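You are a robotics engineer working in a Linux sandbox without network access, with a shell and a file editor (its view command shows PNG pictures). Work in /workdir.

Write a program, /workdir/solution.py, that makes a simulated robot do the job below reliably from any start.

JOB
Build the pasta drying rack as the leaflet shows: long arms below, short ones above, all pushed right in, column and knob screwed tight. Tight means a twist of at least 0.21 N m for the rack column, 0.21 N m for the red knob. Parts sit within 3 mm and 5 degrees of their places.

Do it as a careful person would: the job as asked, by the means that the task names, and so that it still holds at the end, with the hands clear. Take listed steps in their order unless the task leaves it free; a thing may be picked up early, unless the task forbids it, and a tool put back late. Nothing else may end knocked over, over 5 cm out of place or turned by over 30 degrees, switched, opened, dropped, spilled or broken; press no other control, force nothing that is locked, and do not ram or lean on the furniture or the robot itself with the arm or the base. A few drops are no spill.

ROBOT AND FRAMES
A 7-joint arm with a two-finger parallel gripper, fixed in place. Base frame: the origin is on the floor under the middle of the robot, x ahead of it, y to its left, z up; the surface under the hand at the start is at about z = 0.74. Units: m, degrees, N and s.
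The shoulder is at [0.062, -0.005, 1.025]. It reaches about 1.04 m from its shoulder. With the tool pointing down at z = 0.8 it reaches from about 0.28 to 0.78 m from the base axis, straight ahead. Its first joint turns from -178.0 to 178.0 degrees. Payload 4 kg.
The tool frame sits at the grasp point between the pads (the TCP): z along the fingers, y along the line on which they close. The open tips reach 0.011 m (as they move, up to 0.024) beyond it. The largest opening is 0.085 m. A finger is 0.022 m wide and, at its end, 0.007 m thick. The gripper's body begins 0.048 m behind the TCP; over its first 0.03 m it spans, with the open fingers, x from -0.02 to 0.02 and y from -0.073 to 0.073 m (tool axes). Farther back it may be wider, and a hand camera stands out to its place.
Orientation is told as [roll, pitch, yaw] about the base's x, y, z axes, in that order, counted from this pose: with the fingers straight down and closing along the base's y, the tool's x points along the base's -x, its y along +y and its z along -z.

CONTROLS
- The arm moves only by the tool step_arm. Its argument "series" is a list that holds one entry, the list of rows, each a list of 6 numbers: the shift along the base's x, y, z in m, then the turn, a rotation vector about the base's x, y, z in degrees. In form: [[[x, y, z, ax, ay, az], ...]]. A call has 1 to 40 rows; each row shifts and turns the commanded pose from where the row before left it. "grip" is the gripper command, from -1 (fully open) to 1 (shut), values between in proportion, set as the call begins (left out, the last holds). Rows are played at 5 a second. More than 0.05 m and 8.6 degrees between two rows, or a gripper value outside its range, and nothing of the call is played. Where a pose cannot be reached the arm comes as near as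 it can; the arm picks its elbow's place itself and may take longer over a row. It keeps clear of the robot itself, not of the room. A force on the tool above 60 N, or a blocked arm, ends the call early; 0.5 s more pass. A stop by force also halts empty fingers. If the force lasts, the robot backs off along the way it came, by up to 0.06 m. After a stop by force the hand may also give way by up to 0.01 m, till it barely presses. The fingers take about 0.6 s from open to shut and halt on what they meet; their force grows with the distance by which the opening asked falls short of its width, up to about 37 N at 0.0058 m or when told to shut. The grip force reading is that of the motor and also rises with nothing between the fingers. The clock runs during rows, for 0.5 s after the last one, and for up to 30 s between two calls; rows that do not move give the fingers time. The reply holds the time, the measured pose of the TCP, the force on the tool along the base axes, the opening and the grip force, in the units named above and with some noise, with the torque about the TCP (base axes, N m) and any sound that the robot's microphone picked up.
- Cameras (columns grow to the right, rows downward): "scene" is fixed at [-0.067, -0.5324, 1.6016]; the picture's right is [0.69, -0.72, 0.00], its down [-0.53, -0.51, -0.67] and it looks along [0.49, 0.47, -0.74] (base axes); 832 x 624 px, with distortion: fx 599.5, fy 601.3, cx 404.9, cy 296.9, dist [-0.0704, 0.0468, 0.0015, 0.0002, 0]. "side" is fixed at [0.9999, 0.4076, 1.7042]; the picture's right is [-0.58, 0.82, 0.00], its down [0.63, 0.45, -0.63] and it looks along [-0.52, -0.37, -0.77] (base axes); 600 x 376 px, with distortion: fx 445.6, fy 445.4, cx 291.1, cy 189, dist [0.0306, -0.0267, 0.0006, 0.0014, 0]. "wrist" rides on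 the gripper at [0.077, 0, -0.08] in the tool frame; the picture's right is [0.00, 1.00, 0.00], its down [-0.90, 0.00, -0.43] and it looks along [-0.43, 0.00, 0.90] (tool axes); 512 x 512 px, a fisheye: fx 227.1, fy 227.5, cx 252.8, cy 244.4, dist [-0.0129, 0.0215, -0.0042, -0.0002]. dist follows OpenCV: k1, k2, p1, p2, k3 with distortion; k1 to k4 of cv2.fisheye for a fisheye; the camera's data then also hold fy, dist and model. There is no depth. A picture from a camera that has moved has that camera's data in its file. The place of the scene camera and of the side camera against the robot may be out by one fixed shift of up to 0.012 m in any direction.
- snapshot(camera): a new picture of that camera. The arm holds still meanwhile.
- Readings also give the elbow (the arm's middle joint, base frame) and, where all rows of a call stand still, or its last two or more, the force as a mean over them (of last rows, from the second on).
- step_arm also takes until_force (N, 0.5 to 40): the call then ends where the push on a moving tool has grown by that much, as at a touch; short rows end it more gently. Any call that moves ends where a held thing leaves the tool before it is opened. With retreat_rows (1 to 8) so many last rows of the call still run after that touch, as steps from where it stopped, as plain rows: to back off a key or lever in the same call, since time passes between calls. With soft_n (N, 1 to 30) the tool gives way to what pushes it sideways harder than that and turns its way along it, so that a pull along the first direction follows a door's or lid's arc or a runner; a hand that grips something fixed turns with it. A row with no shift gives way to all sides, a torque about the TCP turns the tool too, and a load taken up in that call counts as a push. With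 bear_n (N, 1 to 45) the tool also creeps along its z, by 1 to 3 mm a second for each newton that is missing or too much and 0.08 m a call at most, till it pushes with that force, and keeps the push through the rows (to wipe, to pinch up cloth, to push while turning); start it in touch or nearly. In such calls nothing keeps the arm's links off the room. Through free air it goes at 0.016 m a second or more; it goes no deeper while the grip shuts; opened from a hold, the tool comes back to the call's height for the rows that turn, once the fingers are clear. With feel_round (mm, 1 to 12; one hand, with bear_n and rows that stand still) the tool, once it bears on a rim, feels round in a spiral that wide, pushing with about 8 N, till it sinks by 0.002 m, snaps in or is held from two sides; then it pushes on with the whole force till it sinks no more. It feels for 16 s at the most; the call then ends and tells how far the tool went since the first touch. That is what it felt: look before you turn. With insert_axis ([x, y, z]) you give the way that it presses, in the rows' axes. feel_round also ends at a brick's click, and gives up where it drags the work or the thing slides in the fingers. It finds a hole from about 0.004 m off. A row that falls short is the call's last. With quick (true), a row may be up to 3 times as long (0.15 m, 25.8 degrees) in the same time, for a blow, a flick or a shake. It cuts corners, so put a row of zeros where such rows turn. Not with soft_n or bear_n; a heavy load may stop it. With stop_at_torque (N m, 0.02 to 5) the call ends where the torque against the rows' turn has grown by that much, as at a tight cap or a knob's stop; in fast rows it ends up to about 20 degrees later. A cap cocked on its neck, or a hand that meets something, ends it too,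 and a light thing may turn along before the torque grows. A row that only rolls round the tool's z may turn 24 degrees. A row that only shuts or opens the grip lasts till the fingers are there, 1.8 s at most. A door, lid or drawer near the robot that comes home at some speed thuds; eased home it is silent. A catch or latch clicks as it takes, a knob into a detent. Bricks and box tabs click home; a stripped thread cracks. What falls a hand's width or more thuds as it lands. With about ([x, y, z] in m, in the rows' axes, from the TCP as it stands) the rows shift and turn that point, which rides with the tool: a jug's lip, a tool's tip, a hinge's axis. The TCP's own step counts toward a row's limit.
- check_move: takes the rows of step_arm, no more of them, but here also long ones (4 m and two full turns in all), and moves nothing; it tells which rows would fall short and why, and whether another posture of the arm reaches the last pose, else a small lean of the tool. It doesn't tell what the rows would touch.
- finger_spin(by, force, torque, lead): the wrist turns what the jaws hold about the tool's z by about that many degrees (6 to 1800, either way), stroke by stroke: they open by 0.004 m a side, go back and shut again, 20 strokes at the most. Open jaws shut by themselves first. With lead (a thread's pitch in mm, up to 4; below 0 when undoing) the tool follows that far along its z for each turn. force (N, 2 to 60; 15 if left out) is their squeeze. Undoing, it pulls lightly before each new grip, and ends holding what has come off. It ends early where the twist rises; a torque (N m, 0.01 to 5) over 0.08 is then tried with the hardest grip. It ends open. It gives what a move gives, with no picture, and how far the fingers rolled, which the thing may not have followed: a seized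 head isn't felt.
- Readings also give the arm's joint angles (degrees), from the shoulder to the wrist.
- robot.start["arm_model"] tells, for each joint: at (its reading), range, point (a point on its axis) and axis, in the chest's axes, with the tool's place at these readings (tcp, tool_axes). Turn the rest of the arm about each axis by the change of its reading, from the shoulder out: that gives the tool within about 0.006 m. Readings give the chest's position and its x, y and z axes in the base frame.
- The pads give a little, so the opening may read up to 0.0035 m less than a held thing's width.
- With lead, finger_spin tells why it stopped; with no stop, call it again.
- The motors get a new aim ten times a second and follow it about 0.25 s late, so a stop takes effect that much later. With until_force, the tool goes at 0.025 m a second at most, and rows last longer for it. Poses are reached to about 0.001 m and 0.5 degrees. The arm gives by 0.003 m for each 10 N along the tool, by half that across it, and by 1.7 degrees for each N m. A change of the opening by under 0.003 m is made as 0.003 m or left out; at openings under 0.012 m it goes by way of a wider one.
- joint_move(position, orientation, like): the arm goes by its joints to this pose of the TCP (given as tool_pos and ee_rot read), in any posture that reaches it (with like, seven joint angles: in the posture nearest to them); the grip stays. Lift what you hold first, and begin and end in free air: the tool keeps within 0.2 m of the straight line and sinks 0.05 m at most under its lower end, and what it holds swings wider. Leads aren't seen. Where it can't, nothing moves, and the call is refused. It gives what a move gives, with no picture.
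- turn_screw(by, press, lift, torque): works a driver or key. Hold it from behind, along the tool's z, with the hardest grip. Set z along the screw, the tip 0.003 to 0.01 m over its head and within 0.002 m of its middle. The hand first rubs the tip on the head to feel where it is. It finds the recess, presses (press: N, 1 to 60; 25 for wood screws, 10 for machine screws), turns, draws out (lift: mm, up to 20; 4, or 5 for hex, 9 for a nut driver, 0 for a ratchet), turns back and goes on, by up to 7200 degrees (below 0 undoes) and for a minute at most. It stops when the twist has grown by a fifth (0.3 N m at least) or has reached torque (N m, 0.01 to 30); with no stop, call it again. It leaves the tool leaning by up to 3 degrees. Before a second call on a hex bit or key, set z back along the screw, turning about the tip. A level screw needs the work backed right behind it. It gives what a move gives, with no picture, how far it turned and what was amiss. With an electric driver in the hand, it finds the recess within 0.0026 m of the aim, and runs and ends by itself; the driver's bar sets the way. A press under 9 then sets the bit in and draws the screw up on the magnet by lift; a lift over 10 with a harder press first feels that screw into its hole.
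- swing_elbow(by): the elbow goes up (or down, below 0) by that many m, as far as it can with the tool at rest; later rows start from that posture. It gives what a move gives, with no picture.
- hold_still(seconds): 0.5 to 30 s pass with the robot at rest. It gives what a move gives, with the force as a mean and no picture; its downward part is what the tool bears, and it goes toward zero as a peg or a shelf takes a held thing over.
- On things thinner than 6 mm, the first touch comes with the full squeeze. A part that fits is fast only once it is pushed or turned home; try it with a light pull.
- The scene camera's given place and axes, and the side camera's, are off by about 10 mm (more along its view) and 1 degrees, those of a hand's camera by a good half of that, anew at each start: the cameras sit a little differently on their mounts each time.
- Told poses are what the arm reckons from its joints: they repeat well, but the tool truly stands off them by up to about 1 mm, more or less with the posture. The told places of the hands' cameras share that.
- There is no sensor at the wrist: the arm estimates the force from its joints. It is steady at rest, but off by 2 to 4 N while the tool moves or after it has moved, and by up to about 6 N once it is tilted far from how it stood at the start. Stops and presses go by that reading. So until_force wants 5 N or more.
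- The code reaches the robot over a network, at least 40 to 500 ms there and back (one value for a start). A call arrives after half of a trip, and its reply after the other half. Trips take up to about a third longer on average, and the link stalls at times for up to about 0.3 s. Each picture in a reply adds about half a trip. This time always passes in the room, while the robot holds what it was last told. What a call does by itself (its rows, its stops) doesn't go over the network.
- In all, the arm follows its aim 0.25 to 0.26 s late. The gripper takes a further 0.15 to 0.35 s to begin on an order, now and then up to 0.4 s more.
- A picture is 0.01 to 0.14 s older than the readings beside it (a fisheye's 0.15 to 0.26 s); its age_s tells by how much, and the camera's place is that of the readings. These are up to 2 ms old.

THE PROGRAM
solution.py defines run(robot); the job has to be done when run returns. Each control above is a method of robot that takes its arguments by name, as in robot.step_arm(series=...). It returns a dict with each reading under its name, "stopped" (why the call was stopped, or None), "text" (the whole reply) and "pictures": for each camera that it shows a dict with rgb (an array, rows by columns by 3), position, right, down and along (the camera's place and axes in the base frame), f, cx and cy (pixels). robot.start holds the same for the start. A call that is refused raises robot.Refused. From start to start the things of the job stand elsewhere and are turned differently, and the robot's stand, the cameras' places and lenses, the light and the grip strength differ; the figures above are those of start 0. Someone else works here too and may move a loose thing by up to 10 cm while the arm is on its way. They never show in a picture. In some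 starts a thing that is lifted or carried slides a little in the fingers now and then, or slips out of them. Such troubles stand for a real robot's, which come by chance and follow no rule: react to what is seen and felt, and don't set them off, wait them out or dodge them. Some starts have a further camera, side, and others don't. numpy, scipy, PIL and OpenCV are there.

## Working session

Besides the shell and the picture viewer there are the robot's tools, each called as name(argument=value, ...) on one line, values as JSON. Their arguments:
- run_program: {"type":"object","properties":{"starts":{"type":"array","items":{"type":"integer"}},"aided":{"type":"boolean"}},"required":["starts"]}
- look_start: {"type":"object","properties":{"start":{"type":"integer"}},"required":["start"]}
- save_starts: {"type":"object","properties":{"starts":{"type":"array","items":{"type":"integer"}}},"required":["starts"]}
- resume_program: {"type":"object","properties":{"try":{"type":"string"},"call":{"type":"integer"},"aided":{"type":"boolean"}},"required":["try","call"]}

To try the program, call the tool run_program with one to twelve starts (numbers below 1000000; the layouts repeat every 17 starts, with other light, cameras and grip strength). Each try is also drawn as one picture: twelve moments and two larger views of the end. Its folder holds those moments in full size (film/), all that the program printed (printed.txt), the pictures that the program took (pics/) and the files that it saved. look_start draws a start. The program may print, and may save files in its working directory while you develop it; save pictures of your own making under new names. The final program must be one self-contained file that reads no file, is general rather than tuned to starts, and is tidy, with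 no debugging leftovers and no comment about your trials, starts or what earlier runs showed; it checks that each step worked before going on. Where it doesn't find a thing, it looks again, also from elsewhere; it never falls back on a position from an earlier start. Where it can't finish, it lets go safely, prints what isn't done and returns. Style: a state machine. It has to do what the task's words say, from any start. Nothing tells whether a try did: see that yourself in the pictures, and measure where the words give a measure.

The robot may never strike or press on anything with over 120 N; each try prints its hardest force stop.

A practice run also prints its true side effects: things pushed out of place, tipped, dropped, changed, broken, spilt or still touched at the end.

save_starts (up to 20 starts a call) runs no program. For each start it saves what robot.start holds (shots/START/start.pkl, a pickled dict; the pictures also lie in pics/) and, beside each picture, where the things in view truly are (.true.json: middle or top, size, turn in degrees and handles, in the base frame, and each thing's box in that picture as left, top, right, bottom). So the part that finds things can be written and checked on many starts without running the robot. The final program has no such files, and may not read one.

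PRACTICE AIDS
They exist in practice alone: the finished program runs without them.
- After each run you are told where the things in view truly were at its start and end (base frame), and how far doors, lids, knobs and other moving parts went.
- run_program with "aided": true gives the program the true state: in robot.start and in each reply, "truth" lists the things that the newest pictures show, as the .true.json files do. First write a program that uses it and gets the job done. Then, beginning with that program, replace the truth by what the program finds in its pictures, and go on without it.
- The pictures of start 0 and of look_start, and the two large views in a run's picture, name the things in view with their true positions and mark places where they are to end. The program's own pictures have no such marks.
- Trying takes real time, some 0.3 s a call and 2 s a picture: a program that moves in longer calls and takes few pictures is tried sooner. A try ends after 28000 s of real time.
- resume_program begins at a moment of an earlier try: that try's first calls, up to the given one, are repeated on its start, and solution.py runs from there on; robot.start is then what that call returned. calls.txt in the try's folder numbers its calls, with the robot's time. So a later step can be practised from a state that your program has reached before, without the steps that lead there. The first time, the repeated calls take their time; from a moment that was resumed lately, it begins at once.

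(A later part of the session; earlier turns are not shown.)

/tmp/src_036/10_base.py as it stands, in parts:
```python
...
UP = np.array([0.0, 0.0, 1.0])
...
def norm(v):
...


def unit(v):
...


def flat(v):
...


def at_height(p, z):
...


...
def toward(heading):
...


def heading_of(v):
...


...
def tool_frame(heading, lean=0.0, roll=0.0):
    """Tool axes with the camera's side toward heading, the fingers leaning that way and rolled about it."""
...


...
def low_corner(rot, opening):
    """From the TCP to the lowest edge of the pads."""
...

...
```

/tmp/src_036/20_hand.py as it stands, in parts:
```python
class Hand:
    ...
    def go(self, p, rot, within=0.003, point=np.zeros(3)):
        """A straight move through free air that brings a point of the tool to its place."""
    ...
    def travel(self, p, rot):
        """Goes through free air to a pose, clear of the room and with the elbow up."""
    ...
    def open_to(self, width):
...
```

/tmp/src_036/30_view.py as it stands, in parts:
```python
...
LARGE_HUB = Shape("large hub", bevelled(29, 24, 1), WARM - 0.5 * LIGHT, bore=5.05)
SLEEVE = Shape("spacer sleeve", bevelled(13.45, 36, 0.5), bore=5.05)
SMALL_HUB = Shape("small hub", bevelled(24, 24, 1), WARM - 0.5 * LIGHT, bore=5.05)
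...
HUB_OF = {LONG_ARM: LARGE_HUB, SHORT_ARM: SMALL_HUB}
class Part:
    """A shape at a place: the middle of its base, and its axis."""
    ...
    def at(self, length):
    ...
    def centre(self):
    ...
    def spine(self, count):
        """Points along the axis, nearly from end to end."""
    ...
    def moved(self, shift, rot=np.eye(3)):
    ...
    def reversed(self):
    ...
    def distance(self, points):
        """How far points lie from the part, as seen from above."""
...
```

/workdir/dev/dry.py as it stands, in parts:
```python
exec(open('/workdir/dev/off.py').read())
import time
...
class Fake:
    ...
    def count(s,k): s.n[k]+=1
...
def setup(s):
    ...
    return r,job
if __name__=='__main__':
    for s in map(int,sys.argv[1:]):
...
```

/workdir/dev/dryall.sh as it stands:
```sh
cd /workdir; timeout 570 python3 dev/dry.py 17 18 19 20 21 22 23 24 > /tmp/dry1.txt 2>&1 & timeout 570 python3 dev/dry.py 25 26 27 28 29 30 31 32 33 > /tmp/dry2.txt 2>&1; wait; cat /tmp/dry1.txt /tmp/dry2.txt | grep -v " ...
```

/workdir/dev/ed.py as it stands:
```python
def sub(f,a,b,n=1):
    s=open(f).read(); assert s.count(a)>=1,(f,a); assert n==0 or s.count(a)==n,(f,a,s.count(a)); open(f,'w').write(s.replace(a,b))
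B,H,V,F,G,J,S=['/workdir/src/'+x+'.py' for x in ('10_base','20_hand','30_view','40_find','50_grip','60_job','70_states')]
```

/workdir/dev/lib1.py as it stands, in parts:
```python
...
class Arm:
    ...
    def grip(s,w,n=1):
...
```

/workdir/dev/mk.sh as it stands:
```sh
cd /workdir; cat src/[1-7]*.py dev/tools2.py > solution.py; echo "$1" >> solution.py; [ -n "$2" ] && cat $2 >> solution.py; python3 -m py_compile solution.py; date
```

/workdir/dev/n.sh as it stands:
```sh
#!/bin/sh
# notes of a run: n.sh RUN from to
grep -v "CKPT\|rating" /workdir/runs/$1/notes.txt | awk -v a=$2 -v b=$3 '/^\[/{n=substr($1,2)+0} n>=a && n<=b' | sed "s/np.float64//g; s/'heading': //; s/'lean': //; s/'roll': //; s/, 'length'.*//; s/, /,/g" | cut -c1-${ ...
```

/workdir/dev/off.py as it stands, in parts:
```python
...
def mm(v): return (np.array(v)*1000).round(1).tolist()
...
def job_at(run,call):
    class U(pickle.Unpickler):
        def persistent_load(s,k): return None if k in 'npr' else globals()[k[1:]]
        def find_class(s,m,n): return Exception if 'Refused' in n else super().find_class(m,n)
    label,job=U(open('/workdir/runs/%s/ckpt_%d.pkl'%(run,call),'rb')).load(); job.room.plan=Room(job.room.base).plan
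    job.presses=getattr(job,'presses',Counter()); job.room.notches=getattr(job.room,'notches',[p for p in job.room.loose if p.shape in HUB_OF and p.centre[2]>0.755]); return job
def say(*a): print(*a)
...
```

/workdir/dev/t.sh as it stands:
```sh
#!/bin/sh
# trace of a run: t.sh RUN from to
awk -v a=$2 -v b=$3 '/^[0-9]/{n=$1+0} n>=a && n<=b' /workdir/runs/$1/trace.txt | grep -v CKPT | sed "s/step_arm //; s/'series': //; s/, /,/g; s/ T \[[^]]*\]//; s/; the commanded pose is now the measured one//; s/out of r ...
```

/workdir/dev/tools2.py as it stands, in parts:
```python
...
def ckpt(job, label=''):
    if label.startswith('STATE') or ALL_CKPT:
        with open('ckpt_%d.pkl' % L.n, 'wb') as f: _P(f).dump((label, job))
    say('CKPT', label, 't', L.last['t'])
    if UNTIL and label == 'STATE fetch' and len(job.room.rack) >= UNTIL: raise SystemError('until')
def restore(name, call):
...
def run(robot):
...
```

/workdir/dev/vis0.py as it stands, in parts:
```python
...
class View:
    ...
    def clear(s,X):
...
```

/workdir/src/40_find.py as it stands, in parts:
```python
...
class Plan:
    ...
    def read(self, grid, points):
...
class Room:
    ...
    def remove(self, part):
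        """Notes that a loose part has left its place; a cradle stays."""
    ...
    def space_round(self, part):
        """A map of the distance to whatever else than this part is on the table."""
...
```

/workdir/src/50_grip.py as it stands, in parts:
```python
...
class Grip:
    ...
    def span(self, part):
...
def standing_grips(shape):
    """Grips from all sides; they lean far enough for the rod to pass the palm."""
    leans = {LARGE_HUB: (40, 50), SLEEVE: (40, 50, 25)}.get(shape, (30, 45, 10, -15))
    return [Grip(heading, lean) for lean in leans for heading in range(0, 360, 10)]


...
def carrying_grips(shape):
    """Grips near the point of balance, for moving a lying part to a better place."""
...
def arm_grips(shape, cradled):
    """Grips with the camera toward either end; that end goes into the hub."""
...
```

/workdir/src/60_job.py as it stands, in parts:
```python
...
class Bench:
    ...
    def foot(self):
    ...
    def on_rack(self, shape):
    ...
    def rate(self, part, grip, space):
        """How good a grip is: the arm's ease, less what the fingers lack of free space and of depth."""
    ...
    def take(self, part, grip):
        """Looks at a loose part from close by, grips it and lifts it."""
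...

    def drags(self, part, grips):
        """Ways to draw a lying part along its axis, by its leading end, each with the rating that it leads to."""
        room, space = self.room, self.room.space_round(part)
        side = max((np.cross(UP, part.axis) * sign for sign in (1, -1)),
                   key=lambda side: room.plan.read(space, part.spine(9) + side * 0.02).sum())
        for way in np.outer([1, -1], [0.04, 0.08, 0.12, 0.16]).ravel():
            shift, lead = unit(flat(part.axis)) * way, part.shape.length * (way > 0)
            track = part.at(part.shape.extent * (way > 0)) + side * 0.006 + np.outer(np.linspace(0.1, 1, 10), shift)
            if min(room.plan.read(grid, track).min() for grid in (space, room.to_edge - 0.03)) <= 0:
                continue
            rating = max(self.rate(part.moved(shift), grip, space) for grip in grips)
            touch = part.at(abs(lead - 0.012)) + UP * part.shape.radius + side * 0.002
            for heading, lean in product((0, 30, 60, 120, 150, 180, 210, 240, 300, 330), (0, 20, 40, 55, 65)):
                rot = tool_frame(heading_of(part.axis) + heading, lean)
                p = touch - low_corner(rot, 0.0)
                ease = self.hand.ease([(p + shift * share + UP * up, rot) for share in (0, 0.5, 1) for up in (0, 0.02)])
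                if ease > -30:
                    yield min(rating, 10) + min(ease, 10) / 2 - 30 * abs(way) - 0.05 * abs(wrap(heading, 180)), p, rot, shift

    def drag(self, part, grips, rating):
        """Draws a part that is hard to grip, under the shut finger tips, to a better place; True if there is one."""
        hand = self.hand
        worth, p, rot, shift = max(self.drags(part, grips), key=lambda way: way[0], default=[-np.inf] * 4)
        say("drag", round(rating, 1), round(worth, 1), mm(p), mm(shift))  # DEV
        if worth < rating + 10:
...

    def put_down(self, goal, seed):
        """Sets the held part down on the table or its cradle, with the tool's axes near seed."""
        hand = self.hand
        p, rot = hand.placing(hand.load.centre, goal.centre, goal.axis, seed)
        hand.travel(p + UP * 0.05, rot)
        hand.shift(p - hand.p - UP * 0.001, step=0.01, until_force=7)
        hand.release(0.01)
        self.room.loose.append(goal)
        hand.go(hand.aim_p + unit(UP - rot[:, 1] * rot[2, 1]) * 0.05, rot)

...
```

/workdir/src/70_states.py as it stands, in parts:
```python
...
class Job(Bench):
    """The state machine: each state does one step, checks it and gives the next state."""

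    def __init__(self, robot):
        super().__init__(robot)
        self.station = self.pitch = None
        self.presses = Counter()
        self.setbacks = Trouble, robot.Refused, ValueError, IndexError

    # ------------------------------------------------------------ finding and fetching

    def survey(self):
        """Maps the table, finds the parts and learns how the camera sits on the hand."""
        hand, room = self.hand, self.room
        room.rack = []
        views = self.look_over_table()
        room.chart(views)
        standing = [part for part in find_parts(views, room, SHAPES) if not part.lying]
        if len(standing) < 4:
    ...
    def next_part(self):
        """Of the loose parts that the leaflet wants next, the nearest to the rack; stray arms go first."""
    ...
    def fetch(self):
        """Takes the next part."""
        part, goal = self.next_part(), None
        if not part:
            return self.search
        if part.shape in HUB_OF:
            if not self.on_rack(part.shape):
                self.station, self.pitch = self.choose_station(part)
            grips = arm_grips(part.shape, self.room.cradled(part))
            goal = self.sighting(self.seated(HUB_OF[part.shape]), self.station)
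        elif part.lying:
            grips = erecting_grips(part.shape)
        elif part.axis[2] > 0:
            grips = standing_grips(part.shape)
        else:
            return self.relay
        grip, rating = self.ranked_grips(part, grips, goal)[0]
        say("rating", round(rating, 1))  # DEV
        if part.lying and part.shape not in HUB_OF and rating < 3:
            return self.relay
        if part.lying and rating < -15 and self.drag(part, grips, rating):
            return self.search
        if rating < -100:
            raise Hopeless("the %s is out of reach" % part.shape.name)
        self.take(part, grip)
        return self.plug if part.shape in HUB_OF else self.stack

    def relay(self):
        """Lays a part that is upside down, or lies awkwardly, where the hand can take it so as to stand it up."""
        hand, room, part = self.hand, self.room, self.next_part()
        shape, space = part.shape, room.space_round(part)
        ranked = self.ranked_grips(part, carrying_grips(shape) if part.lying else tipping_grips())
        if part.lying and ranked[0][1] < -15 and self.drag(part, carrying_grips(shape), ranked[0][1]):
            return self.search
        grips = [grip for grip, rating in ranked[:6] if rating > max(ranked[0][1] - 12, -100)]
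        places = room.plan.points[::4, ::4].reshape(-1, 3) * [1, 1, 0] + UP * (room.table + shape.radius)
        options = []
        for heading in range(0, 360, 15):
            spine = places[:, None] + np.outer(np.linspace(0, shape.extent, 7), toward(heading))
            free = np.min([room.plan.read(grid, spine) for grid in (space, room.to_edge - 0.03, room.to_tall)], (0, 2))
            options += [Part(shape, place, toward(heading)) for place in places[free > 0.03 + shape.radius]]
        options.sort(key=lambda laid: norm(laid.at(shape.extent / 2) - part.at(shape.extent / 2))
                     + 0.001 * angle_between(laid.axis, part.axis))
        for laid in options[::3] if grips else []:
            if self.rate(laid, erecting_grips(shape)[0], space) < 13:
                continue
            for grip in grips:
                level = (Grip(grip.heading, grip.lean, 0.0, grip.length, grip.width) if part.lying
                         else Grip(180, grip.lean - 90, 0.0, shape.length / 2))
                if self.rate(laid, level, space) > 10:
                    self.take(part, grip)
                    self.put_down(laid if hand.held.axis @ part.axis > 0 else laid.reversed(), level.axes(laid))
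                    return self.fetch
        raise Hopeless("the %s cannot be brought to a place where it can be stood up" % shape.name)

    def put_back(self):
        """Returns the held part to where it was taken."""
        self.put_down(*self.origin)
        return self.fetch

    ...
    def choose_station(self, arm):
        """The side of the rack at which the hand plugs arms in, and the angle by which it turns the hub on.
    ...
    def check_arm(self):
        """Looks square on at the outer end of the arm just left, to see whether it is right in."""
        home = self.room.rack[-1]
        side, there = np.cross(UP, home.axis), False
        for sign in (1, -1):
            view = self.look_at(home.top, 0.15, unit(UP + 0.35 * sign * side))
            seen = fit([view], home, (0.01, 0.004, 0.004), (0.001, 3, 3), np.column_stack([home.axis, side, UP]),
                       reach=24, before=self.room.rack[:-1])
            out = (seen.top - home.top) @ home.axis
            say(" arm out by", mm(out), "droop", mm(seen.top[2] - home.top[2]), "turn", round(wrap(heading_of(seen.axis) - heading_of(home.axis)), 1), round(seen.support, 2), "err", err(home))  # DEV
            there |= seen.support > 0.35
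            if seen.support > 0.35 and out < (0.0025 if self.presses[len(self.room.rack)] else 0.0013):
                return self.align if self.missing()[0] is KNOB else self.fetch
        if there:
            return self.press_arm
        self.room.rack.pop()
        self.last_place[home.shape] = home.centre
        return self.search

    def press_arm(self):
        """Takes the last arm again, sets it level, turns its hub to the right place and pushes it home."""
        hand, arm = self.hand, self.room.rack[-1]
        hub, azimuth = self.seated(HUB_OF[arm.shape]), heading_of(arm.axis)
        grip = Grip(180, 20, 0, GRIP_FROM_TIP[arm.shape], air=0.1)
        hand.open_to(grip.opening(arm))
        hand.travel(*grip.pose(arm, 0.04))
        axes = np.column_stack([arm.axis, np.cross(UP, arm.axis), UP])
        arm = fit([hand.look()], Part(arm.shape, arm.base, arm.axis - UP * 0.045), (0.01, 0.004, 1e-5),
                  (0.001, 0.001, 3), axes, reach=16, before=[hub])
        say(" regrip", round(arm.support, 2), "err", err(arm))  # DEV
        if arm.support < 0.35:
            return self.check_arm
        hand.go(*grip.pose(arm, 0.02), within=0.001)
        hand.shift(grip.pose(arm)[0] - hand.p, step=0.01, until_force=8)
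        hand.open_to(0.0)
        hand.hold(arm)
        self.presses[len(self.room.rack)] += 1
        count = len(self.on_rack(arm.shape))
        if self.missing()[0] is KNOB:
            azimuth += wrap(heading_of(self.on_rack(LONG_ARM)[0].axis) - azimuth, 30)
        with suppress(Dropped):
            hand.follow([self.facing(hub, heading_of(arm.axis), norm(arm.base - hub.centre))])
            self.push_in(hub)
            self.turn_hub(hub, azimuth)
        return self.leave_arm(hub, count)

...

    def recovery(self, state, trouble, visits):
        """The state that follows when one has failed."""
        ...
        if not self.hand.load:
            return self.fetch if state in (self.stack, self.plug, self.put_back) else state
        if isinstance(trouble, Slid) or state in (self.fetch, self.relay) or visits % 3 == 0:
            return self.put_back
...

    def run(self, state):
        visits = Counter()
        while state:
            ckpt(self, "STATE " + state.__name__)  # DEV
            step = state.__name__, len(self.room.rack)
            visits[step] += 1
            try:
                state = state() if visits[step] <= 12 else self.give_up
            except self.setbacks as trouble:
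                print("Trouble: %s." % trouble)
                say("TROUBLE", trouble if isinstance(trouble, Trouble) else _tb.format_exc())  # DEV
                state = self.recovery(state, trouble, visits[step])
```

```bash
cd /workdir; sh dev/n.sh 037_start51 0 600 170; sh dev/t.sh 037_start51 382 392 300 | grep -v "^#"
```

```text
[381] drag -215.5 -18.5 [475.8,-76.8,771.6] [-157.3,-29.2,-0.0]
[386]  touched [-0.1,0.4,0.2] [ 1.2 -1.6  2.9]
[387]  dragged [-156.1,-27.2,0.2] [ 3.31 -0.42  6.46]
[391]  gone short arm [445.7,-320.7,758.0] [0.51]
[396]  study short arm [494.4,-68.1,765.2] [ 0.543  0.84  -0.027] 0.06 -0.02 err ([-74.2,97.4,-19.2],0,-17.6)
[399]    route 278 0.4
[401]  study short arm [371.5,-77.8,745.2] [0.985 0.172 0.001] 0.78 1.02 err ([0.4,-0.3,0.8],0,0.8)
[401] take short arm [371.5,-77.8,746.0] {0,0,0
[405]  seen [0.1,0.1,-0.0] 0.64 1.02
[408]  gripped 0.0119 [0.2,0.6,-0.3] [ 0.97  2.03 -0.69]
[411]  foot [0.1,0.9,-0.0] 0.86
[411]  far -1.1 0.89 0.2
[413]  in hand [0.1,0.3,-0.3] [0.0,0.4,0.6] 0.5 0.9 0.9 err ([0.6,-0.6,0.1],0,-0.2) ([0.5,-0.3,0.2],0,0.4)
[413]  hub [-0.1,0.6,0.1] [-2.  -0.3] 0.67 az err -0.8 err ([-0.5,-0.1,-0.1],2)
[417]  in 15.2 -0.4 True
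[418]  swung -88.0 None
[419]  in 15.8 -1.7 True
[424]  arm out by -0.5 droop -3.4 turn 0.3 0.73 err ([0.5,-0.3,-4.0],-4,-8.0)
382 {(1,[0,0,0,0,0,0.0]),'grip': 1.0} -> t 970.5 [0.518,-0.1648,0.8288] [-7.3,20.4,-101.4] F [-0.9,-0.7,-0.1] op 0.0 24.1 q [-40,48,-18,82,-5,64,109] 
383 {(10,[-42.5,88.1,-37.3,42.1,-14,-14.8])} -> t 973.2 [0.4759,-0.0769,0.7913] [-0.3,65,-109.8] F [0,-2.3,1.0] op 0.0 24.0 q [-69,70,-36,99,-28,54,139] 
384 swing_elbow {'by': 0.3} -> t 975.2 [0.4753,-0.0767,0.7918] [-0.3,64.9,-109.7] F [1,-1.6,0.4] op 0.0 24.1 q [-50,62,-5,100,-54,71,161] OOR: row 1
385 {(3,[0.5,-0.1,-8.2,0.1,-0.2,-0.0])} -> t 976.6 [0.476,-0.0771,0.7834] [-0.3,64.9,-109.8] F [1.1,-2.1,0.8] op 0.0 23.8 q [-50,64,-6,99,-54,70,161] 
386 {(6,[0,0,-17,0,0,0.0]),'until_force': 6} -> t 978.2 [0.4757,-0.0764,0.7718] [-0.4,65,-109.9] F [1.2,-1.6,2.9] op 0.0 23.7 q [-50,65,-6,99,-54,69,162] stopped in row 5: the force on the tool changed by as much as was asked; the commanded pose now lies on the row's line,as far along as the tool go
387 {(34,[-157.3,-29.2,0,0,0,0.0]),'bear_n': 7,'insert_axis': [0,0,-1]} -> t 985.8 [0.3197,-0.104,0.7718] [-0.2,65.4,-109.7] F [3.5,-0.4,6.4] op 0.0 23.4 q [-66,63,0,112,-42,69,176] 
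388 {(5,[0,0,20,0,0,0.0])} -> t 987.5 [0.3188,-0.105,0.7884] [-0.2,65.2,-109.6] F [2.4,-2,0.6] op 0.0 23.9 q [-70,61,-5,112,-38,68,171] 
389 {(1,[0,0,0,0,0,0.0]),'grip': -1.0} -> t 989.0 [0.3189,-0.1051,0.7885] [-0.1,65.2,-109.6] F [2.4,-1.9,0.6] op 0.0853 0.1 q [-70,61,-5,112,-38,68,171] 
390 {(12,[62.3,-51.7,228.3,-63.4,-1.4,33.0])} -> t 992.4 [0.3809,-0.1564,1.0179] [0,-0.2,-80.0] F [1.3,1.3,-2.2] op 0.0853 0.1 q [-34,9,-10,102,2,69,124] 
391   pic 0
392 {(10,[132.9,64.2,-122.4,-17.8,-10.8,40.3])} -> t 1002.9 [0.5148,-0.0923,0.8951] [2.7,-21.9,-40.7] F [-0.8,-2.1,-1.8] op 0.0853 0.1 q [-14,22,-12,117,36,27,113] 
```

```bash
cd /workdir; cat > dev/dry2.py <<'E'
src=open('/workdir/dev/dry.py').read().split("if __name__")[0]; exec(src)
import copy,io,contextlib
class Done(BaseException): pass
def stray(job,part,rng):
    room=job.room; sh=part.shape; foot=job.foot
    space=room.space_round(part)
    for _ in range(100):
        c=part.centre+(foot.base-part.centre)*rng.uniform(0,0.85)+rng.normal(0,0.05,3)
        mode='lie' if sh.lies else rng.choice(['up','down','lie'],p=[.5,.25,.25] if sh is not SLEEVE else [.15,.15,.7])
        if mode=='lie':
            a=toward(rng.uniform(0,360)); s=Part(sh,at_height(c,room.table+sh.radius)-a*sh.length/2,a)
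            if foot.distance(np.array([s.at(x) for x in np.linspace(0,sh.extent,9)])).min()<sh.radius:
                out=unit(flat(c-foot.base)); a=np.cross(UP,out)*rng.choice([1,-1]); cc=foot.base+out*(0.09+sh.radius)+UP*sh.radius+a*rng.uniform(-.3,.3)*sh.length
                s=Part(sh,cc-a*sh.length/2,a); return s,mode+'@foot'
        else:
            z=room.table; d=norm(flat(c-foot.base)); tag=''
            if d<0.08 and d>0.03+sh.radius: z+=0.027; tag='^foot'
            elif d<0.09+sh.radius: c=foot.base+unit(flat(c-foot.base))*(0.091+sh.radius); tag='@foot'
            s=Part(sh,at_height(c,z)); s=s.reversed() if mode=='down' and not sh.reversible else s
            if tag: return s,mode+tag
        pts=np.array([s.at(x) for x in np.linspace(0,sh.extent,9)])
        if room.plan.read(space,pts).min()>sh.radius*0.8 and room.plan.read(room.to_edge,pts).min()>0.02: return s,mode
def trial(r0,job0,rng):
    global STATES,NOTES
    r,job=copy.deepcopy((r0,job0)); job.take=types.MethodType(lambda self,part,grip:(setattr(r,'want',grip.span(part)),GR.append((grip.heading,grip.lean,grip.roll,round(self.rate(part,grip,self.room.space_round(part))))),Job.take(self,part,grip)),job)
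    r.worst=(99,); r.gap=(9,); STATES=['init']; NOTES=[]; GR.clear()
    part=job.next_part(); room=job.room
    if part.shape in HUB_OF and not job.on_rack(part.shape): job.station,job.pitch=job.choose_station(part)
    s,mode=stray(job,part,rng); room.remove(part); room.loose.append(s); n=len(room.rack)
    def drag(part,grips,rating):
        worth,p,rot,shift=max(job.drags(part,grips),key=lambda w:w[0],default=[-np.inf]*4)
        if worth<rating+10: return False
        STATES.append('drag'); job.hand.open_to(0.001); job.hand.travel(p+UP*0.02,rot); job.hand.shift(shift); room.remove(part); room.loose.append(part.moved(shift)); return True
    job.drag=drag
    def search(): return job.fetch
    job.search=search
    def give_up(): raise Done('GAVE UP')
    job.give_up=give_up
    global ckpt
    def ckpt(j,label=''):
        if label.startswith('STATE'):
            STATES.append(label.split()[1])
            if len(room.rack)>n and label.split()[1].startswith('check'): raise Done('ok')
    with contextlib.redirect_stdout(io.StringIO()):
        try: job.run(job.fetch)
        except Done as e: res=str(e)
    return res,s.shape.name,n,mode,round(norm(flat(s.centre-job.foot.base)),2),mm(s.centre[:2]),round(heading_of(s.axis)),STATES.count('relay'),STATES.count('drag'),list(GR),r.gap,[x[:70] for x in NOTES if 'TROUBLE' in x][-2:]
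if __name__=='__main__':
    seed=int(sys.argv[1])
    for s in map(int,sys.argv[2:]):
        GR=[]; r,job=setup(s); snaps={}; rng=np.random.default_rng(s+100*seed)
        def ckpt(j,label=''):
            if label.startswith('STATE'): STATES.append(label.split()[1])
            if label=='STATE fetch' and len(j.room.rack) not in snaps: snaps[len(j.room.rack)]=copy.deepcopy((r,job))
        job.run(job.fetch)
        for n in (1,2,2,3,4,6,9,10,10,11,11,12,14,15,16,16):
            print(s,*trial(*snaps[n],rng),flush=True)
E
(timeout 560 python3 dev/dry2.py 0 17 18 19 20 21 22 23 24 > /tmp/d21.txt 2>&1 &  timeout 560 python3 dev/dry2.py 0 25 26 27 28 29 30 31 32 33 > /tmp/d22.txt 2>&1; wait); cat /tmp/d2[12].txt | grep -c " ok "; cat /tmp/d2[12].txt | grep -v " ok \|The rack" | sed 's/np.float64//g' | cut -c1-260
```

```text
0
Traceback (most recent call last):
  File "/workdir/dev/dry2.py", line 57, in <module>
    print(s,*trial(*snaps[n],rng),flush=True)
             ~~~~~^^^^^^^^^^^^^^^
  File "/workdir/dev/dry2.py", line 28, in trial
    if part.shape in HUB_OF and not job.on_rack(part.shape): job.station,job.pitch=job.choose_station(part)
       ^^^^^^^^^^
AttributeError: 'NoneType' object has no attribute 'shape'
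Traceback (most recent call last):
  File "/workdir/dev/dry2.py", line 57, in <module>
    print(s,*trial(*snaps[n],rng),flush=True)
             ~~~~~^^^^^^^^^^^^^^^
  File "/workdir/dev/dry2.py", line 28, in trial
    if part.shape in HUB_OF and not job.on_rack(part.shape): job.station,job.pitch=job.choose_station(part)
       ^^^^^^^^^^
AttributeError: 'NoneType' object has no attribute 'shape'
```

```bash
cd /workdir; sed -i 's/^class Done(BaseException): pass/class Done(BaseException): pass\nShape.__deepcopy__=Plan.__deepcopy__=Kinematics.__deepcopy__=lambda s,m: s/' dev/dry2.py
cat > dev/dry2.sh <<'E'
cd /workdir; (timeout 570 python3 dev/dry2.py $1 17 18 19 20 21 22 23 24 > /tmp/d21.txt 2>&1 &  timeout 570 python3 dev/dry2.py $1 25 26 27 28 29 30 31 32 33 > /tmp/d22.txt 2>&1; wait); cat /tmp/d2[12].txt | grep -c " ok "; cat /tmp/d2[12].txt | grep -v " ok \|The rack" | sed 's/np.float64//g; s/np.int64//g' | cut -c1-260
E
sh dev/dry2.sh 0
```

```text
173
17 GAVE UP red knob 16 up^foot 0.07 [484.2, -6.5] 0 0 0 [] (9,) ['TROUBLE the red knob is out of reach']
18 GAVE UP spacer sleeve 10 up@foot 0.1 [545.0, 323.9] 0 0 0 [] (9,) ['TROUBLE the spacer sleeve is out of reach']
19 GAVE UP small hub 11 down@foot 0.12 [467.4, 280.1] 0 0 0 [] (9,) ['TROUBLE the small hub is out of reach']
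27 GAVE UP small hub 11 down^foot 0.07 [510.0, 85.9] 0 0 0 [(140, 45, 0.0, -86)] ((0.067), 5, 'fetch', 11) ['TROUBLE there is no clear way for the hand', 'TROUBLE the small hub is out of reach']
27 GAVE UP short arm 15 lie@foot 0.1 [441.0, 29.7] 180 0 0 [] (9,) ['TROUBLE the short arm is out of reach']
28 GAVE UP small hub 11 down@foot 0.12 [525.0, 397.3] 0 0 0 [(10, -15, 0.0, 2), (170, 30, 0.0, -41), (10, -15, 0.0, -28), (170, 30, 0.0, -71), (10, -15, 0.0, -58)] ((0.065), 5, 'fetch', 11) ['TROUBLE there is no clear way for the hand', 'TROUBLE the small hub 
28 GAVE UP small hub 11 down^foot 0.08 [361.3, 317.5] 0 0 0 [(90, 45, 0.0, -42), (90, 45, 0.0, -72)] ((0.065), 5, 'fetch', 11) ['TROUBLE there is no clear way for the hand', 'TROUBLE the small hub is out of reach']
28 GAVE UP red knob 16 up@foot 0.11 [495.3, 445.0] 0 0 0 [] (9,) ['TROUBLE the red knob is out of reach']
29 GAVE UP short arm 14 lie 0.13 [399.4, 10.7] -158 0 12 [] ((0.024), 7, 'drag', 14) []
29 GAVE UP red knob 16 up^foot 0.06 [418.0, 87.6] 0 0 0 [] (9,) ['TROUBLE the red knob is out of reach']
```

```bash
cd /workdir; cat /tmp/d2[12].txt | cut -d' ' -f1 | uniq | tr '\n' ' '; echo; cat /tmp/d2[12].txt | grep " ok " | sed 's/np.float64//g; s/np.int64//g' | grep -E "TROUBLE|\(\(-0|, -[2-9][0-9]\)" | cut -c1-240
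```

```text
The 17 The 18 The 19 The 20 The 21 The 22 The 25 The 26 The 27 The 28 The 29 The 30 
18 ok red knob 16 up 0.12 [594.5, 346.1] 0 0 0 [(140, 30, 0.0, 12), (320, -15, 0.0, 7)] ((0.0), 8, 'fetch', 16) ['TROUBLE there is no clear way for the hand']
19 ok small hub 11 up 0.16 [514.1, 283.8] 0 0 0 [(270, 30, 0.0, -17)] ((-0.012), 7, 'fetch', 11) []
19 ok short arm 12 lie@foot 0.1 [439.3, 230.8] -104 0 3 [(180, 0, 10, 10)] ((-0.022), 7, 'drag', 12) []
19 ok short arm 15 lie@foot 0.1 [396.6, 192.5] 36 0 2 [(0, 0, -10, 6)] ((-0.005), 8, 'drag', 15) []
20 ok small hub 11 up@foot 0.11 [425.3, -72.8] 0 0 0 [(130, 45, 0.0, -47)] ((-0.01), 7, 'fetch', 11) []
20 ok short arm 14 lie 0.2 [399.9, -161.2] -143 0 0 [(180, 20, 0, -6)] ((-0.004), 7, 'fetch', 14) []
20 ok short arm 15 lie@foot 0.1 [387.2, -57.1] 177 0 2 [(0, 20, -10, -57)] ((-0.009), 7, 'fetch', 15) []
20 ok red knob 16 down 0.12 [431.7, -72.1] -180 4 0 [(120, 60, 0.0, 0), (120, 60, 0.0, -30), (120, 60, 0.0, -60), (80, 60, 0.0, -79), (180, 45, 0, 20)] ((-0.025), 7, 'relay', 16) ['TROUBLE there is no clear way for the hand', 'TROUBLE there
21 ok spacer sleeve 10 up 0.12 [442.8, 351.1] 0 0 0 [(200, 40, 0.0, -25), (200, 40, 0.0, -55), (160, 50, 0.0, -60)] ((-0.007), 6, 'fetch', 10) ['TROUBLE there is no clear way for the hand', 'TROUBLE there is no clear way for the hand']
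21 ok small hub 11 down^foot 0.08 [392.5, 298.5] 0 0 0 [(130, 45, 0.0, -20)] ((0.006), 4, 'fetch', 11) []
22 ok spacer sleeve 10 up 0.22 [614.6, -29.5] 0 0 0 [(140, 25, 0.0, 8)] ((-0.003), 6, 'stack', 10) []
22 ok spacer sleeve 10 lie 0.16 [609.8, 35.0] -100 0 0 [(180, 45, 0, 8)] ((-0.002), 7, 'fetch', 10) []
25 ok spacer sleeve 10 lie@foot 0.1 [370.6, 370.0] -109 2 1 [(180, 0, 15, -2), (180, 32, 0, 21)] ((-0.001), 5, 'relay', 10) []
26 ok short arm 12 lie 0.13 [480.9, 265.9] -29 0 0 [(0, 0, 10, -27)] ((-0.005), 7, 'fetch', 12) []
26 ok short arm 14 lie 0.14 [530.4, 281.3] -177 0 0 [(0, 20, 10, -46)] ((-0.008), 7, 'fetch', 14) []
26 ok red knob 16 lie@foot 0.11 [555.9, 393.0] -91 2 1 [(0, 0, -15, 3), (180, 45, 0, 15)] ((-0.002), 4, 'relay', 16) []
27 ok spacer sleeve 10 lie@foot 0.1 [503.7, 33.6] 22 7 4 [(0, 0, 15, 7), (0, 0, 15, -23), (0, 0, 30, -7), (180, 32, 0, 21)] ((-0.014), 7, 'drag', 10) ['TROUBLE there is no clear way for the hand', 'TROUBLE there is no clear way for the hand
27 ok red knob 16 lie@foot 0.11 [525.0, 45.7] 41 2 1 [(180, 0, -15, 4), (180, 45, 0, 16)] ((-0.0), 8, 'relay', 16) []
28 ok short arm 12 lie@foot 0.1 [446.6, 288.9] -160 0 2 [(180, 0, 10, -15), (0, 0, -10, -22)] ((0.001), 8, 'drag', 12) ['TROUBLE there is no clear way for the hand']
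28 ok short arm 14 lie 0.12 [494.4, 292.5] -130 0 1 [(180, 0, -10, -7)] ((-0.003), 7, 'drag', 14) []
```

```bash
cd /workdir; cat > /tmp/e3.py <<'E'
exec(open('/workdir/dev/ed.py').read())
sub(G,'''    leans = {LARGE_HUB: (40, 50), SLEEVE: (40, 50, 25)}.get(shape, (30, 45, 10, -15))
''','''    leans = {LARGE_HUB: (40, 50), SLEEVE: (40, 50, 25, 62)}.get(shape, (30, 45, 10, -15, 62))
''')
E
python3 /tmp/e3.py
sed -i "s/        STATES.append('drag'); /        VERB and print('drag',round(rating),round(worth),mm(part.centre),mm(shift),file=sys.stderr); STATES.append('drag'); /" dev/dry2.py
sed -i "s/^if __name__=='__main__':/if __name__=='__main__':\n    import os; VERB=bool(os.environ.get('V'))/" dev/dry2.py
V=1 timeout 500 python3 dev/dry2.py 0 29 2>&1 | sed 's/np.float64//g; s/np.int64//g' | cut -c1-200
```

```text
The rack is built.
29 ok collar 1 up 0.3 [483.1, -156.0] 0 0 0 [(260, 30, 0.0, 24)] ((0.026), 5, 'stack', 1) []
29 ok column 2 lie 0.57 [771.9, -314.4] 86 1 0 [(180, 0, 15, 22), (180, 45, 0, 22)] ((0.017), 0, 'stack', 2) []
drag -44 11 [539.9, 200.3, 754.9] [-8.1, 119.7, -0.0]
29 ok column 2 lie 0.13 [539.9, 200.3] -86 2 1 [(0, 0, 0, 17), (180, 45, 0, 19)] ((0.011), 5, 'relay', 2) []
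29 ok large hub 3 up@foot 0.12 [343.5, 228.6] 0 0 0 [(300, 40, 0.0, -5)] ((0.016), 6, 'stack', 3) []
29 ok long arm 4 lie@foot 0.1 [519.1, 103.3] 83 0 0 [(0, 10, 0, 2)] ((0.011), 4, 'fetch', 4) []
drag -19 13 [417.5, 242.9, 745.9] [79.9, 3.6, -0.0]
29 ok long arm 6 lie 0.1 [417.5, 242.9] -177 0 1 [(0, 0, 0, 19)] ((0.023), 5, 'fetch', 6) []
29 ok long arm 9 lie@foot 0.1 [405.0, 245.2] -11 0 0 [(0, 0, -10, -5)] ((0.018), 7, 'plug', 9) []
29 ok spacer sleeve 10 up 0.27 [620.2, -50.1] 0 0 0 [(70, 50, 0.0, -2)] ((0.021), 7, 'fetch', 10) []
drag -21 2 [516.8, -13.0, 753.3] [-117.3, -25.4, 0.0]
29 ok spacer sleeve 10 lie 0.18 [516.8, -13.0] -168 2 1 [(0, 0, -15, 21), (0, 45, 0, 15)] ((0.009), 7, 'drag', 10) []
drag -107 2 [346.0, 62.5, 763.9] [105.4, -120.4, 0.0]
29 ok small hub 11 lie@foot 0.11 [346.0, 62.5] 131 1 1 [(0, 45, 0, 7)] ((0.014), 7, 'fetch', 11) []
29 ok small hub 11 up@foot 0.11 [444.5, 29.0] 0 0 0 [(80, 62, 0.0, 2)] ((0.022), 7, 'fetch', 11) []
drag -17 14 [473.7, -54.6, 745.9] [-22.6, -33.0, 0.0]
29 ok short arm 12 lie 0.2 [473.7, -54.6] -124 0 1 [(180, 20, 0, 11)] ((0.022), 7, 'fetch', 12) []
drag -33 3 [399.4, 10.7, 745.9] [-37.2, -14.8, 0.0]
drag -15 -2 [362.3, -4.1, 745.9] [-37.2, -14.8, 0.0]
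drag -26 4 [325.1, -18.9, 745.9] [37.2, 14.8, -0.0]
drag -15 -2 [362.3, -4.1, 745.9] [-37.2, -14.8, 0.0]
drag -26 4 [325.1, -18.9, 745.9] [37.2, 14.8, -0.0]
drag -15 -2 [362.3, -4.1, 745.9] [-37.2, -14.8, 0.0]
drag -26 4 [325.1, -18.9, 745.9] [37.2, 14.8, -0.0]
drag -15 -2 [362.3, -4.1, 745.9] [-37.2, -14.8, 0.0]
drag -26 4 [325.1, -18.9, 745.9] [37.2, 14.8, -0.0]
drag -15 -2 [362.3, -4.1, 745.9] [-37.2, -14.8, 0.0]
drag -26 4 [325.1, -18.9, 745.9] [37.2, 14.8, -0.0]
drag -15 -2 [362.3, -4.1, 745.9] [-37.2, -14.8, 0.0]
29 GAVE UP short arm 14 lie 0.13 [399.4, 10.7] -158 0 12 [] ((0.024), 7, 'drag', 14) []
29 ok short arm 15 lie 0.23 [395.3, -85.8] -61 0 0 [(180, 0, 0, 14)] ((0.032), 8, 'fetch', 15) []
29 ok red knob 16 up 0.37 [574.3, -201.9] 0 0 0 [(60, 30, 0.0, 24)] ((0.035), 4, 'fetch', 16) []
29 ok red knob 16 up^foot 0.06 [418.0, 87.6] 0 0 0 [(90, 62, 0.0, -72)] ((-0.006), 7, 'fetch', 16) []
```

```bash
cd /workdir; cat > /tmp/e4.py <<'E'
exec(open('/workdir/dev/ed.py').read())
s=open(J).read()
a=s.index('    def drags(self, part, grips):'); b=s.index('    def put_down(self, goal, seed):')
s=s[:a]+'''    def drags(self, part, grips):
        """The ways to draw a lying part along its axis, by its leading end, to where these grips suit it better.

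        Each is given as its worth, the pose at which the shut finger tips touch the part's back, and the shift.
        """
        room, space, shape = self.room, self.room.space_round(part), part.shape
        side = max((np.cross(UP, part.axis) * sign for sign in (1, -1)),
                   key=lambda side: room.plan.read(space, part.spine(9) + side * 0.02).sum())
        now = max(self.rate(part, grip, space) for grip in grips)
        for way in np.outer([1, -1], [0.04, 0.08, 0.12, 0.16]).ravel():
            shift = unit(flat(part.axis)) * way
            track = part.at(shape.extent * (way > 0)) + side * 0.006 + np.outer(np.linspace(0.1, 1, 10), shift)
            rating = max(self.rate(part.moved(shift), grip, space) for grip in grips)
            if rating < now + 10 or min(room.plan.read(grid, track).min() for grid in (space, room.to_edge - 0.03)) <= 0:
                continue
            touch = part.at(shape.length - 0.012 if way > 0 else 0.012) + UP * shape.radius + side * 0.002
            for skew, back, lean in product((0, -30, 30, -60, 60), (0, 180), (0, 20, 40, 55, 65)):
                rot = tool_frame(heading_of(part.axis) + skew + back, lean)
                p = touch - low_corner(rot, 0.0)
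                ease = self.hand.ease([(p + shift * share + UP * up, rot) for share in (0, 0.5, 1) for up in (0, 0.02)])
                if ease > -30:
                    yield min(rating, 10) + min(ease, 10) / 2 - 30 * abs(way) - 0.05 * abs(skew), p, rot, shift

'''+s[b:]
open(J,'w').write(s)
sub(S,"        self.presses = Counter()\n","        self.visits = Counter()\n")
sub(S,"    # ------------------------------------------------------------ finding and fetching\n",'''    def visited(self, state):
        """How often a state has been entered with the rack as far as it is now."""
        return self.visits[state.__name__, len(self.room.rack)]

    # ------------------------------------------------------------ finding and fetching
''')
sub(S,'''        if part.lying and rating < -15 and self.drag(part, grips, rating):
            return self.search
''','''        if part.lying and rating < -15 and self.visited(self.drag) < 3:
            return self.drag
''')
sub(S,'''        if part.lying and ranked[0][1] < -15 and self.drag(part, carrying_grips(shape), ranked[0][1]):
            return self.search
''','''        if part.lying and ranked[0][1] < -15 and self.visited(self.drag) < 3:
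            return self.drag
''')
sub(S,'''    def put_back(self):''','''    def drag(self):
        """Draws a part that lies where the fingers cannot get round it into the open, under their shut tips."""
        hand, part = self.hand, self.next_part()
        ways = list(self.drags(part, arm_grips(part.shape, False) if part.shape in HUB_OF else carrying_grips(part.shape)))
        if not ways:
            return self.fetch
        worth, p, rot, shift = max(ways, key=lambda way: way[0])
        say("drag", round(worth, 1), mm(p), mm(shift))  # DEV
        hand.open_to(0.0)
        hand.travel(p + UP * 0.02, rot)
        hand.go(p + UP * 0.012, rot, within=0.001)
        hand.shift(-UP * 0.017, step=0.005, until_force=6)
        say(" touched", mm(hand.p - p), hand.force)  # DEV
        if abs(hand.p[2] - p[2]) < 0.004:
            hand.shift(shift, step=0.005, bear_n=7, insert_axis=[0, 0, -1])
        self.room.remove(part)
        self.last_place[part.shape] = part.centre + hand.p - p
        hand.shift(UP * 0.02, step=0.01)
        return self.search

    def put_back(self):''')
sub(S,"(0.0025 if self.presses[len(self.room.rack)] else 0.0013)","(0.0025 if self.visited(self.press_arm) else 0.0013)")
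sub(S,"        self.presses[len(self.room.rack)] += 1\n","")
sub(S,'''    def recovery(self, state, trouble, visits):''','''    def recovery(self, state, trouble):''')
sub(S,"or visits % 3 == 0:","or self.visited(state) % 3 == 0:")
sub(S,"state in (self.stack, self.plug, self.put_back) else state","state in (self.stack, self.plug, self.put_back, self.relay, self.drag) else state")
sub(S,'''        visits = Counter()
        while state:
            ckpt(self, "STATE " + state.__name__)  # DEV
            step = state.__name__, len(self.room.rack)
            visits[step] += 1
            try:
                state = state() if visits[step] <= 12 else self.give_up
''','''        while state:
            ckpt(self, "STATE " + state.__name__)  # DEV
            self.visits[state.__name__, len(self.room.rack)] += 1
            try:
                state = state() if self.visited(state) <= (20 if state == self.fetch else 10) else self.give_up
''')
sub(S,"self.recovery(state, trouble, visits[step])","self.recovery(state, trouble)")
sub('/workdir/dev/off.py',"job.presses=getattr(job,'presses',Counter())","job.visits=Counter()")
sub('/workdir/dev/tools2.py',"job.presses=getattr(job,'presses',Counter())","job.visits=Counter()")
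s=open('/workdir/dev/dry2.py').read()
a=s.index('    def drag(part'); b=s.index('    job.drag=drag')
s=s[:a]+'''    def drag():
        part=job.next_part(); ways=list(job.drags(part, arm_grips(part.shape, False) if part.shape in HUB_OF else carrying_grips(part.shape)))
        if not ways: STATES[-1]='nodrag'; return job.fetch
        worth,p,rot,shift=max(ways,key=lambda w:w[0])
        job.hand.open_to(0.001); job.hand.travel(p+UP*0.02,rot); job.hand.shift(shift); room.remove(part); room.loose.append(part.moved(shift)); return job.fetch
'''+s[b:]
open('/workdir/dev/dry2.py','w').write(s)
E
python3 /tmp/e4.py; sed -n '/def recovery/,$p' src/70_states.py; sh dev/dry2.sh 1
```

```text
    def recovery(self, state, trouble):
        """The state that follows when one has failed."""
        if isinstance(trouble, Hopeless):
            return self.give_up
        if isinstance(trouble, Dropped):
            self.last_place[self.hand.lost.shape] = self.hand.lost.centre
            return self.search
        if not self.hand.load:
            return self.fetch if state in (self.stack, self.plug, self.put_back, self.relay, self.drag) else state
        if isinstance(trouble, Slid) or state in (self.fetch, self.relay) or self.visited(state) % 3 == 0:
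            return self.put_back
        return state

    def run(self, state):
        while state:
            ckpt(self, "STATE " + state.__name__)  # DEV
            self.visits[state.__name__, len(self.room.rack)] += 1
            try:
                state = state() if self.visited(state) <= (20 if state == self.fetch else 10) else self.give_up
            except self.setbacks as trouble:
                print("Trouble: %s." % trouble)
                say("TROUBLE", trouble if isinstance(trouble, Trouble) else _tb.format_exc())  # DEV
                state = self.recovery(state, trouble)
200
19 GAVE UP spacer sleeve 10 up@foot 0.1 [456.1, 292.0] 0 0 0 [] (9,) ['TROUBLE the spacer sleeve is out of reach']
20 GAVE UP red knob 16 up@foot 0.11 [290.0, 30.2] 0 0 0 [] (9,) ['TROUBLE the red knob is out of reach']
23 GAVE UP short arm 15 lie@foot 0.1 [444.0, 355.6] -104 0 1 [] ((-0.002), 7, 'drag', 15) ['TROUBLE the short arm is out of reach']
29 GAVE UP spacer sleeve 10 lie@foot 0.1 [480.7, 53.6] 36 4 0 [] (9,) ['TROUBLE the spacer sleeve cannot be brought to a place where it can be']
29 GAVE UP short arm 12 lie@foot 0.1 [500.0, 77.1] -143 0 0 [] (9,) ['TROUBLE the short arm is out of reach']
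```

```bash
cd /workdir; sh dev/dryall.sh | cut -c1-170; sh dev/mk.sh "ALL_CKPT=False; NDROPS=4"
```

```text
17 carry 951 risk 133 near 0 high 34 {279, 1848, 67} leeway (12, 'fetch', 1) gap ((0.01), 6, 'tighten_column', 3) relays 0 cpu 16 []
18 carry 876 risk 92 near 4 high 27 {289, 1830, 68} leeway (5, 'init', 1) gap ((-0.004), 7, 'fetch', 12) relays 1 cpu 19 ['   route 278 2.8']
19 carry 966 risk 248 near 0 high 17 {288, 1976, 68} leeway (11, 'plug', 12) gap ((0.009), 6, 'tighten_column', 3) relays 1 cpu 15 []
20 carry 909 risk 180 near 0 high 35 {289, 1868, 68} leeway (3, 'screw_knob', 17) gap ((-0.003), 6, 'stack', 10) relays 1 cpu 22 []
21 carry 975 risk 223 near 0 high 20 {288, 1931, 68} leeway (14, 'screw_knob', 17) gap ((-0.003), 6, 'stack', 10) relays 1 cpu 17 []
22 carry 945 risk 195 near 4 high 16 {289, 1926, 68} leeway (15, 'check_arm', 16) gap ((0.01), 6, 'tighten_column', 3) relays 1 cpu 21 []
23 carry 902 risk 177 near 0 high 32 {278, 1865, 67} leeway (10, 'fetch', 3) gap ((-0.004), 6, 'stack', 10) relays 0 cpu 16 []
24 carry 886 risk 216 near 0 high 13 {279, 1828, 67} leeway (13, 'fetch', 3) gap ((0.01), 6, 'tighten_column', 3) relays 0 cpu 14 []
25 carry 934 risk 244 near 0 high 19 {279, 1826, 67} leeway (14, 'fetch', 2) gap ((0.01), 6, 'tighten_column', 3) relays 0 cpu 18 []
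26 carry 908 risk 133 near 0 high 32 {278, 1931, 67} leeway (7, 'fetch', 3) gap ((0.01), 6, 'tighten_column', 3) relays 0 cpu 24 ['   route 278 3.9']
27 carry 1138 risk 74 near 0 high 19 {293, 2191, 68} leeway (11, 'fetch', 3) gap ((0.009), 6, 'tighten_column', 3) relays 1 cpu 19 []
28 carry 914 risk 145 near 0 high 6 {288, 1895, 68} leeway (18, 'fetch', 1) gap ((0.01), 6, 'tighten_column', 3) relays 1 cpu 18 []
29 carry 941 risk 215 near 0 high 40 {289, 1929, 68} leeway (9, 'fetch', 11) gap ((0.009), 6, 'tighten_column', 3) relays 1 cpu 20 ['   route 278 1.4']
30 carry 918 risk 200 near 0 high 24 {279, 1932, 67} leeway (-1, 'fetch', 1) gap ((0.01), 6, 'tighten_column', 3) relays 0 cpu 15 []
31 carry 912 risk 173 near 0 high 17 {288, 1890, 68} leeway (-2, 'init', 1) gap ((0.01), 6, 'tighten_column', 3) relays 1 cpu 12 []
32 carry 956 risk 241 near 0 high 35 {289, 1963, 68} leeway (-1, 'init', 1) gap ((-0.0), 7, 'fetch', 10) relays 1 cpu 19 []
33 carry 928 risk 182 near 0 high 22 {288, 1962, 68} leeway (0, 'init', 1) gap ((-0.003), 6, 'stack', 10) relays 1 cpu 19 ['   route 278 1.4']
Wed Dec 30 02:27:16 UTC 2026
```

```bash
cd /workdir; cat > /tmp/t3.py <<'E'
src=open('/workdir/dev/dry.py').read().split("if __name__")[0]; exec(src)
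GR=[]; r,job=setup(32)
rg=job.ranked_grips
def rg2(part,grips,goal=None):
    x=rg(part,grips,goal)
    if part.shape in (SLEEVE,SMALL_HUB) and len(grips)>100: print(part.shape.name,mm(part.centre-job.foot.base),[(g.heading,g.lean,round(v)) for g,v in x[:6]])
    return x
job.ranked_grips=rg2
job.run(job.fetch); print(GR)
E
python3 /tmp/t3.py
```

```text
spacer sleeve [171.5, 59.7, 18.0] [(110, 62, -1), (100, 62, -7), (120, 62, -16), (100, 40, -33), (320, 25, -38), (90, 40, -39)]
small hub [151.9, -254.7, 12.0] [(100, 30, 24), (110, 30, 24), (90, 30, 24), (80, 30, 23), (70, 30, 23), (60, 30, 22)]
The rack is built.
[('collar', 270, 30, 0.0), ('column', 0, 0, 15), ('column', 180, 45, 0), ('large h', 50, 40, 0.0), ('long ar', 0, 20, 0), ('long ar', 0, 20, 0), ('long ar', 0, 20, 0), ('long ar', 0, 20, 0), ('long ar', 0, 20, 0), ('long ar', 0, 20, 0), ('spacer ', 110, 62, 0.0), ('small h', 100, 30, 0.0), ('short a', 0, 20, 22), ('short a', 0, 20, 12), ('short a', 0, 20, 0), ('short a', 0, 20, 0), ('red kno', 50, 30, 0.0)]
```

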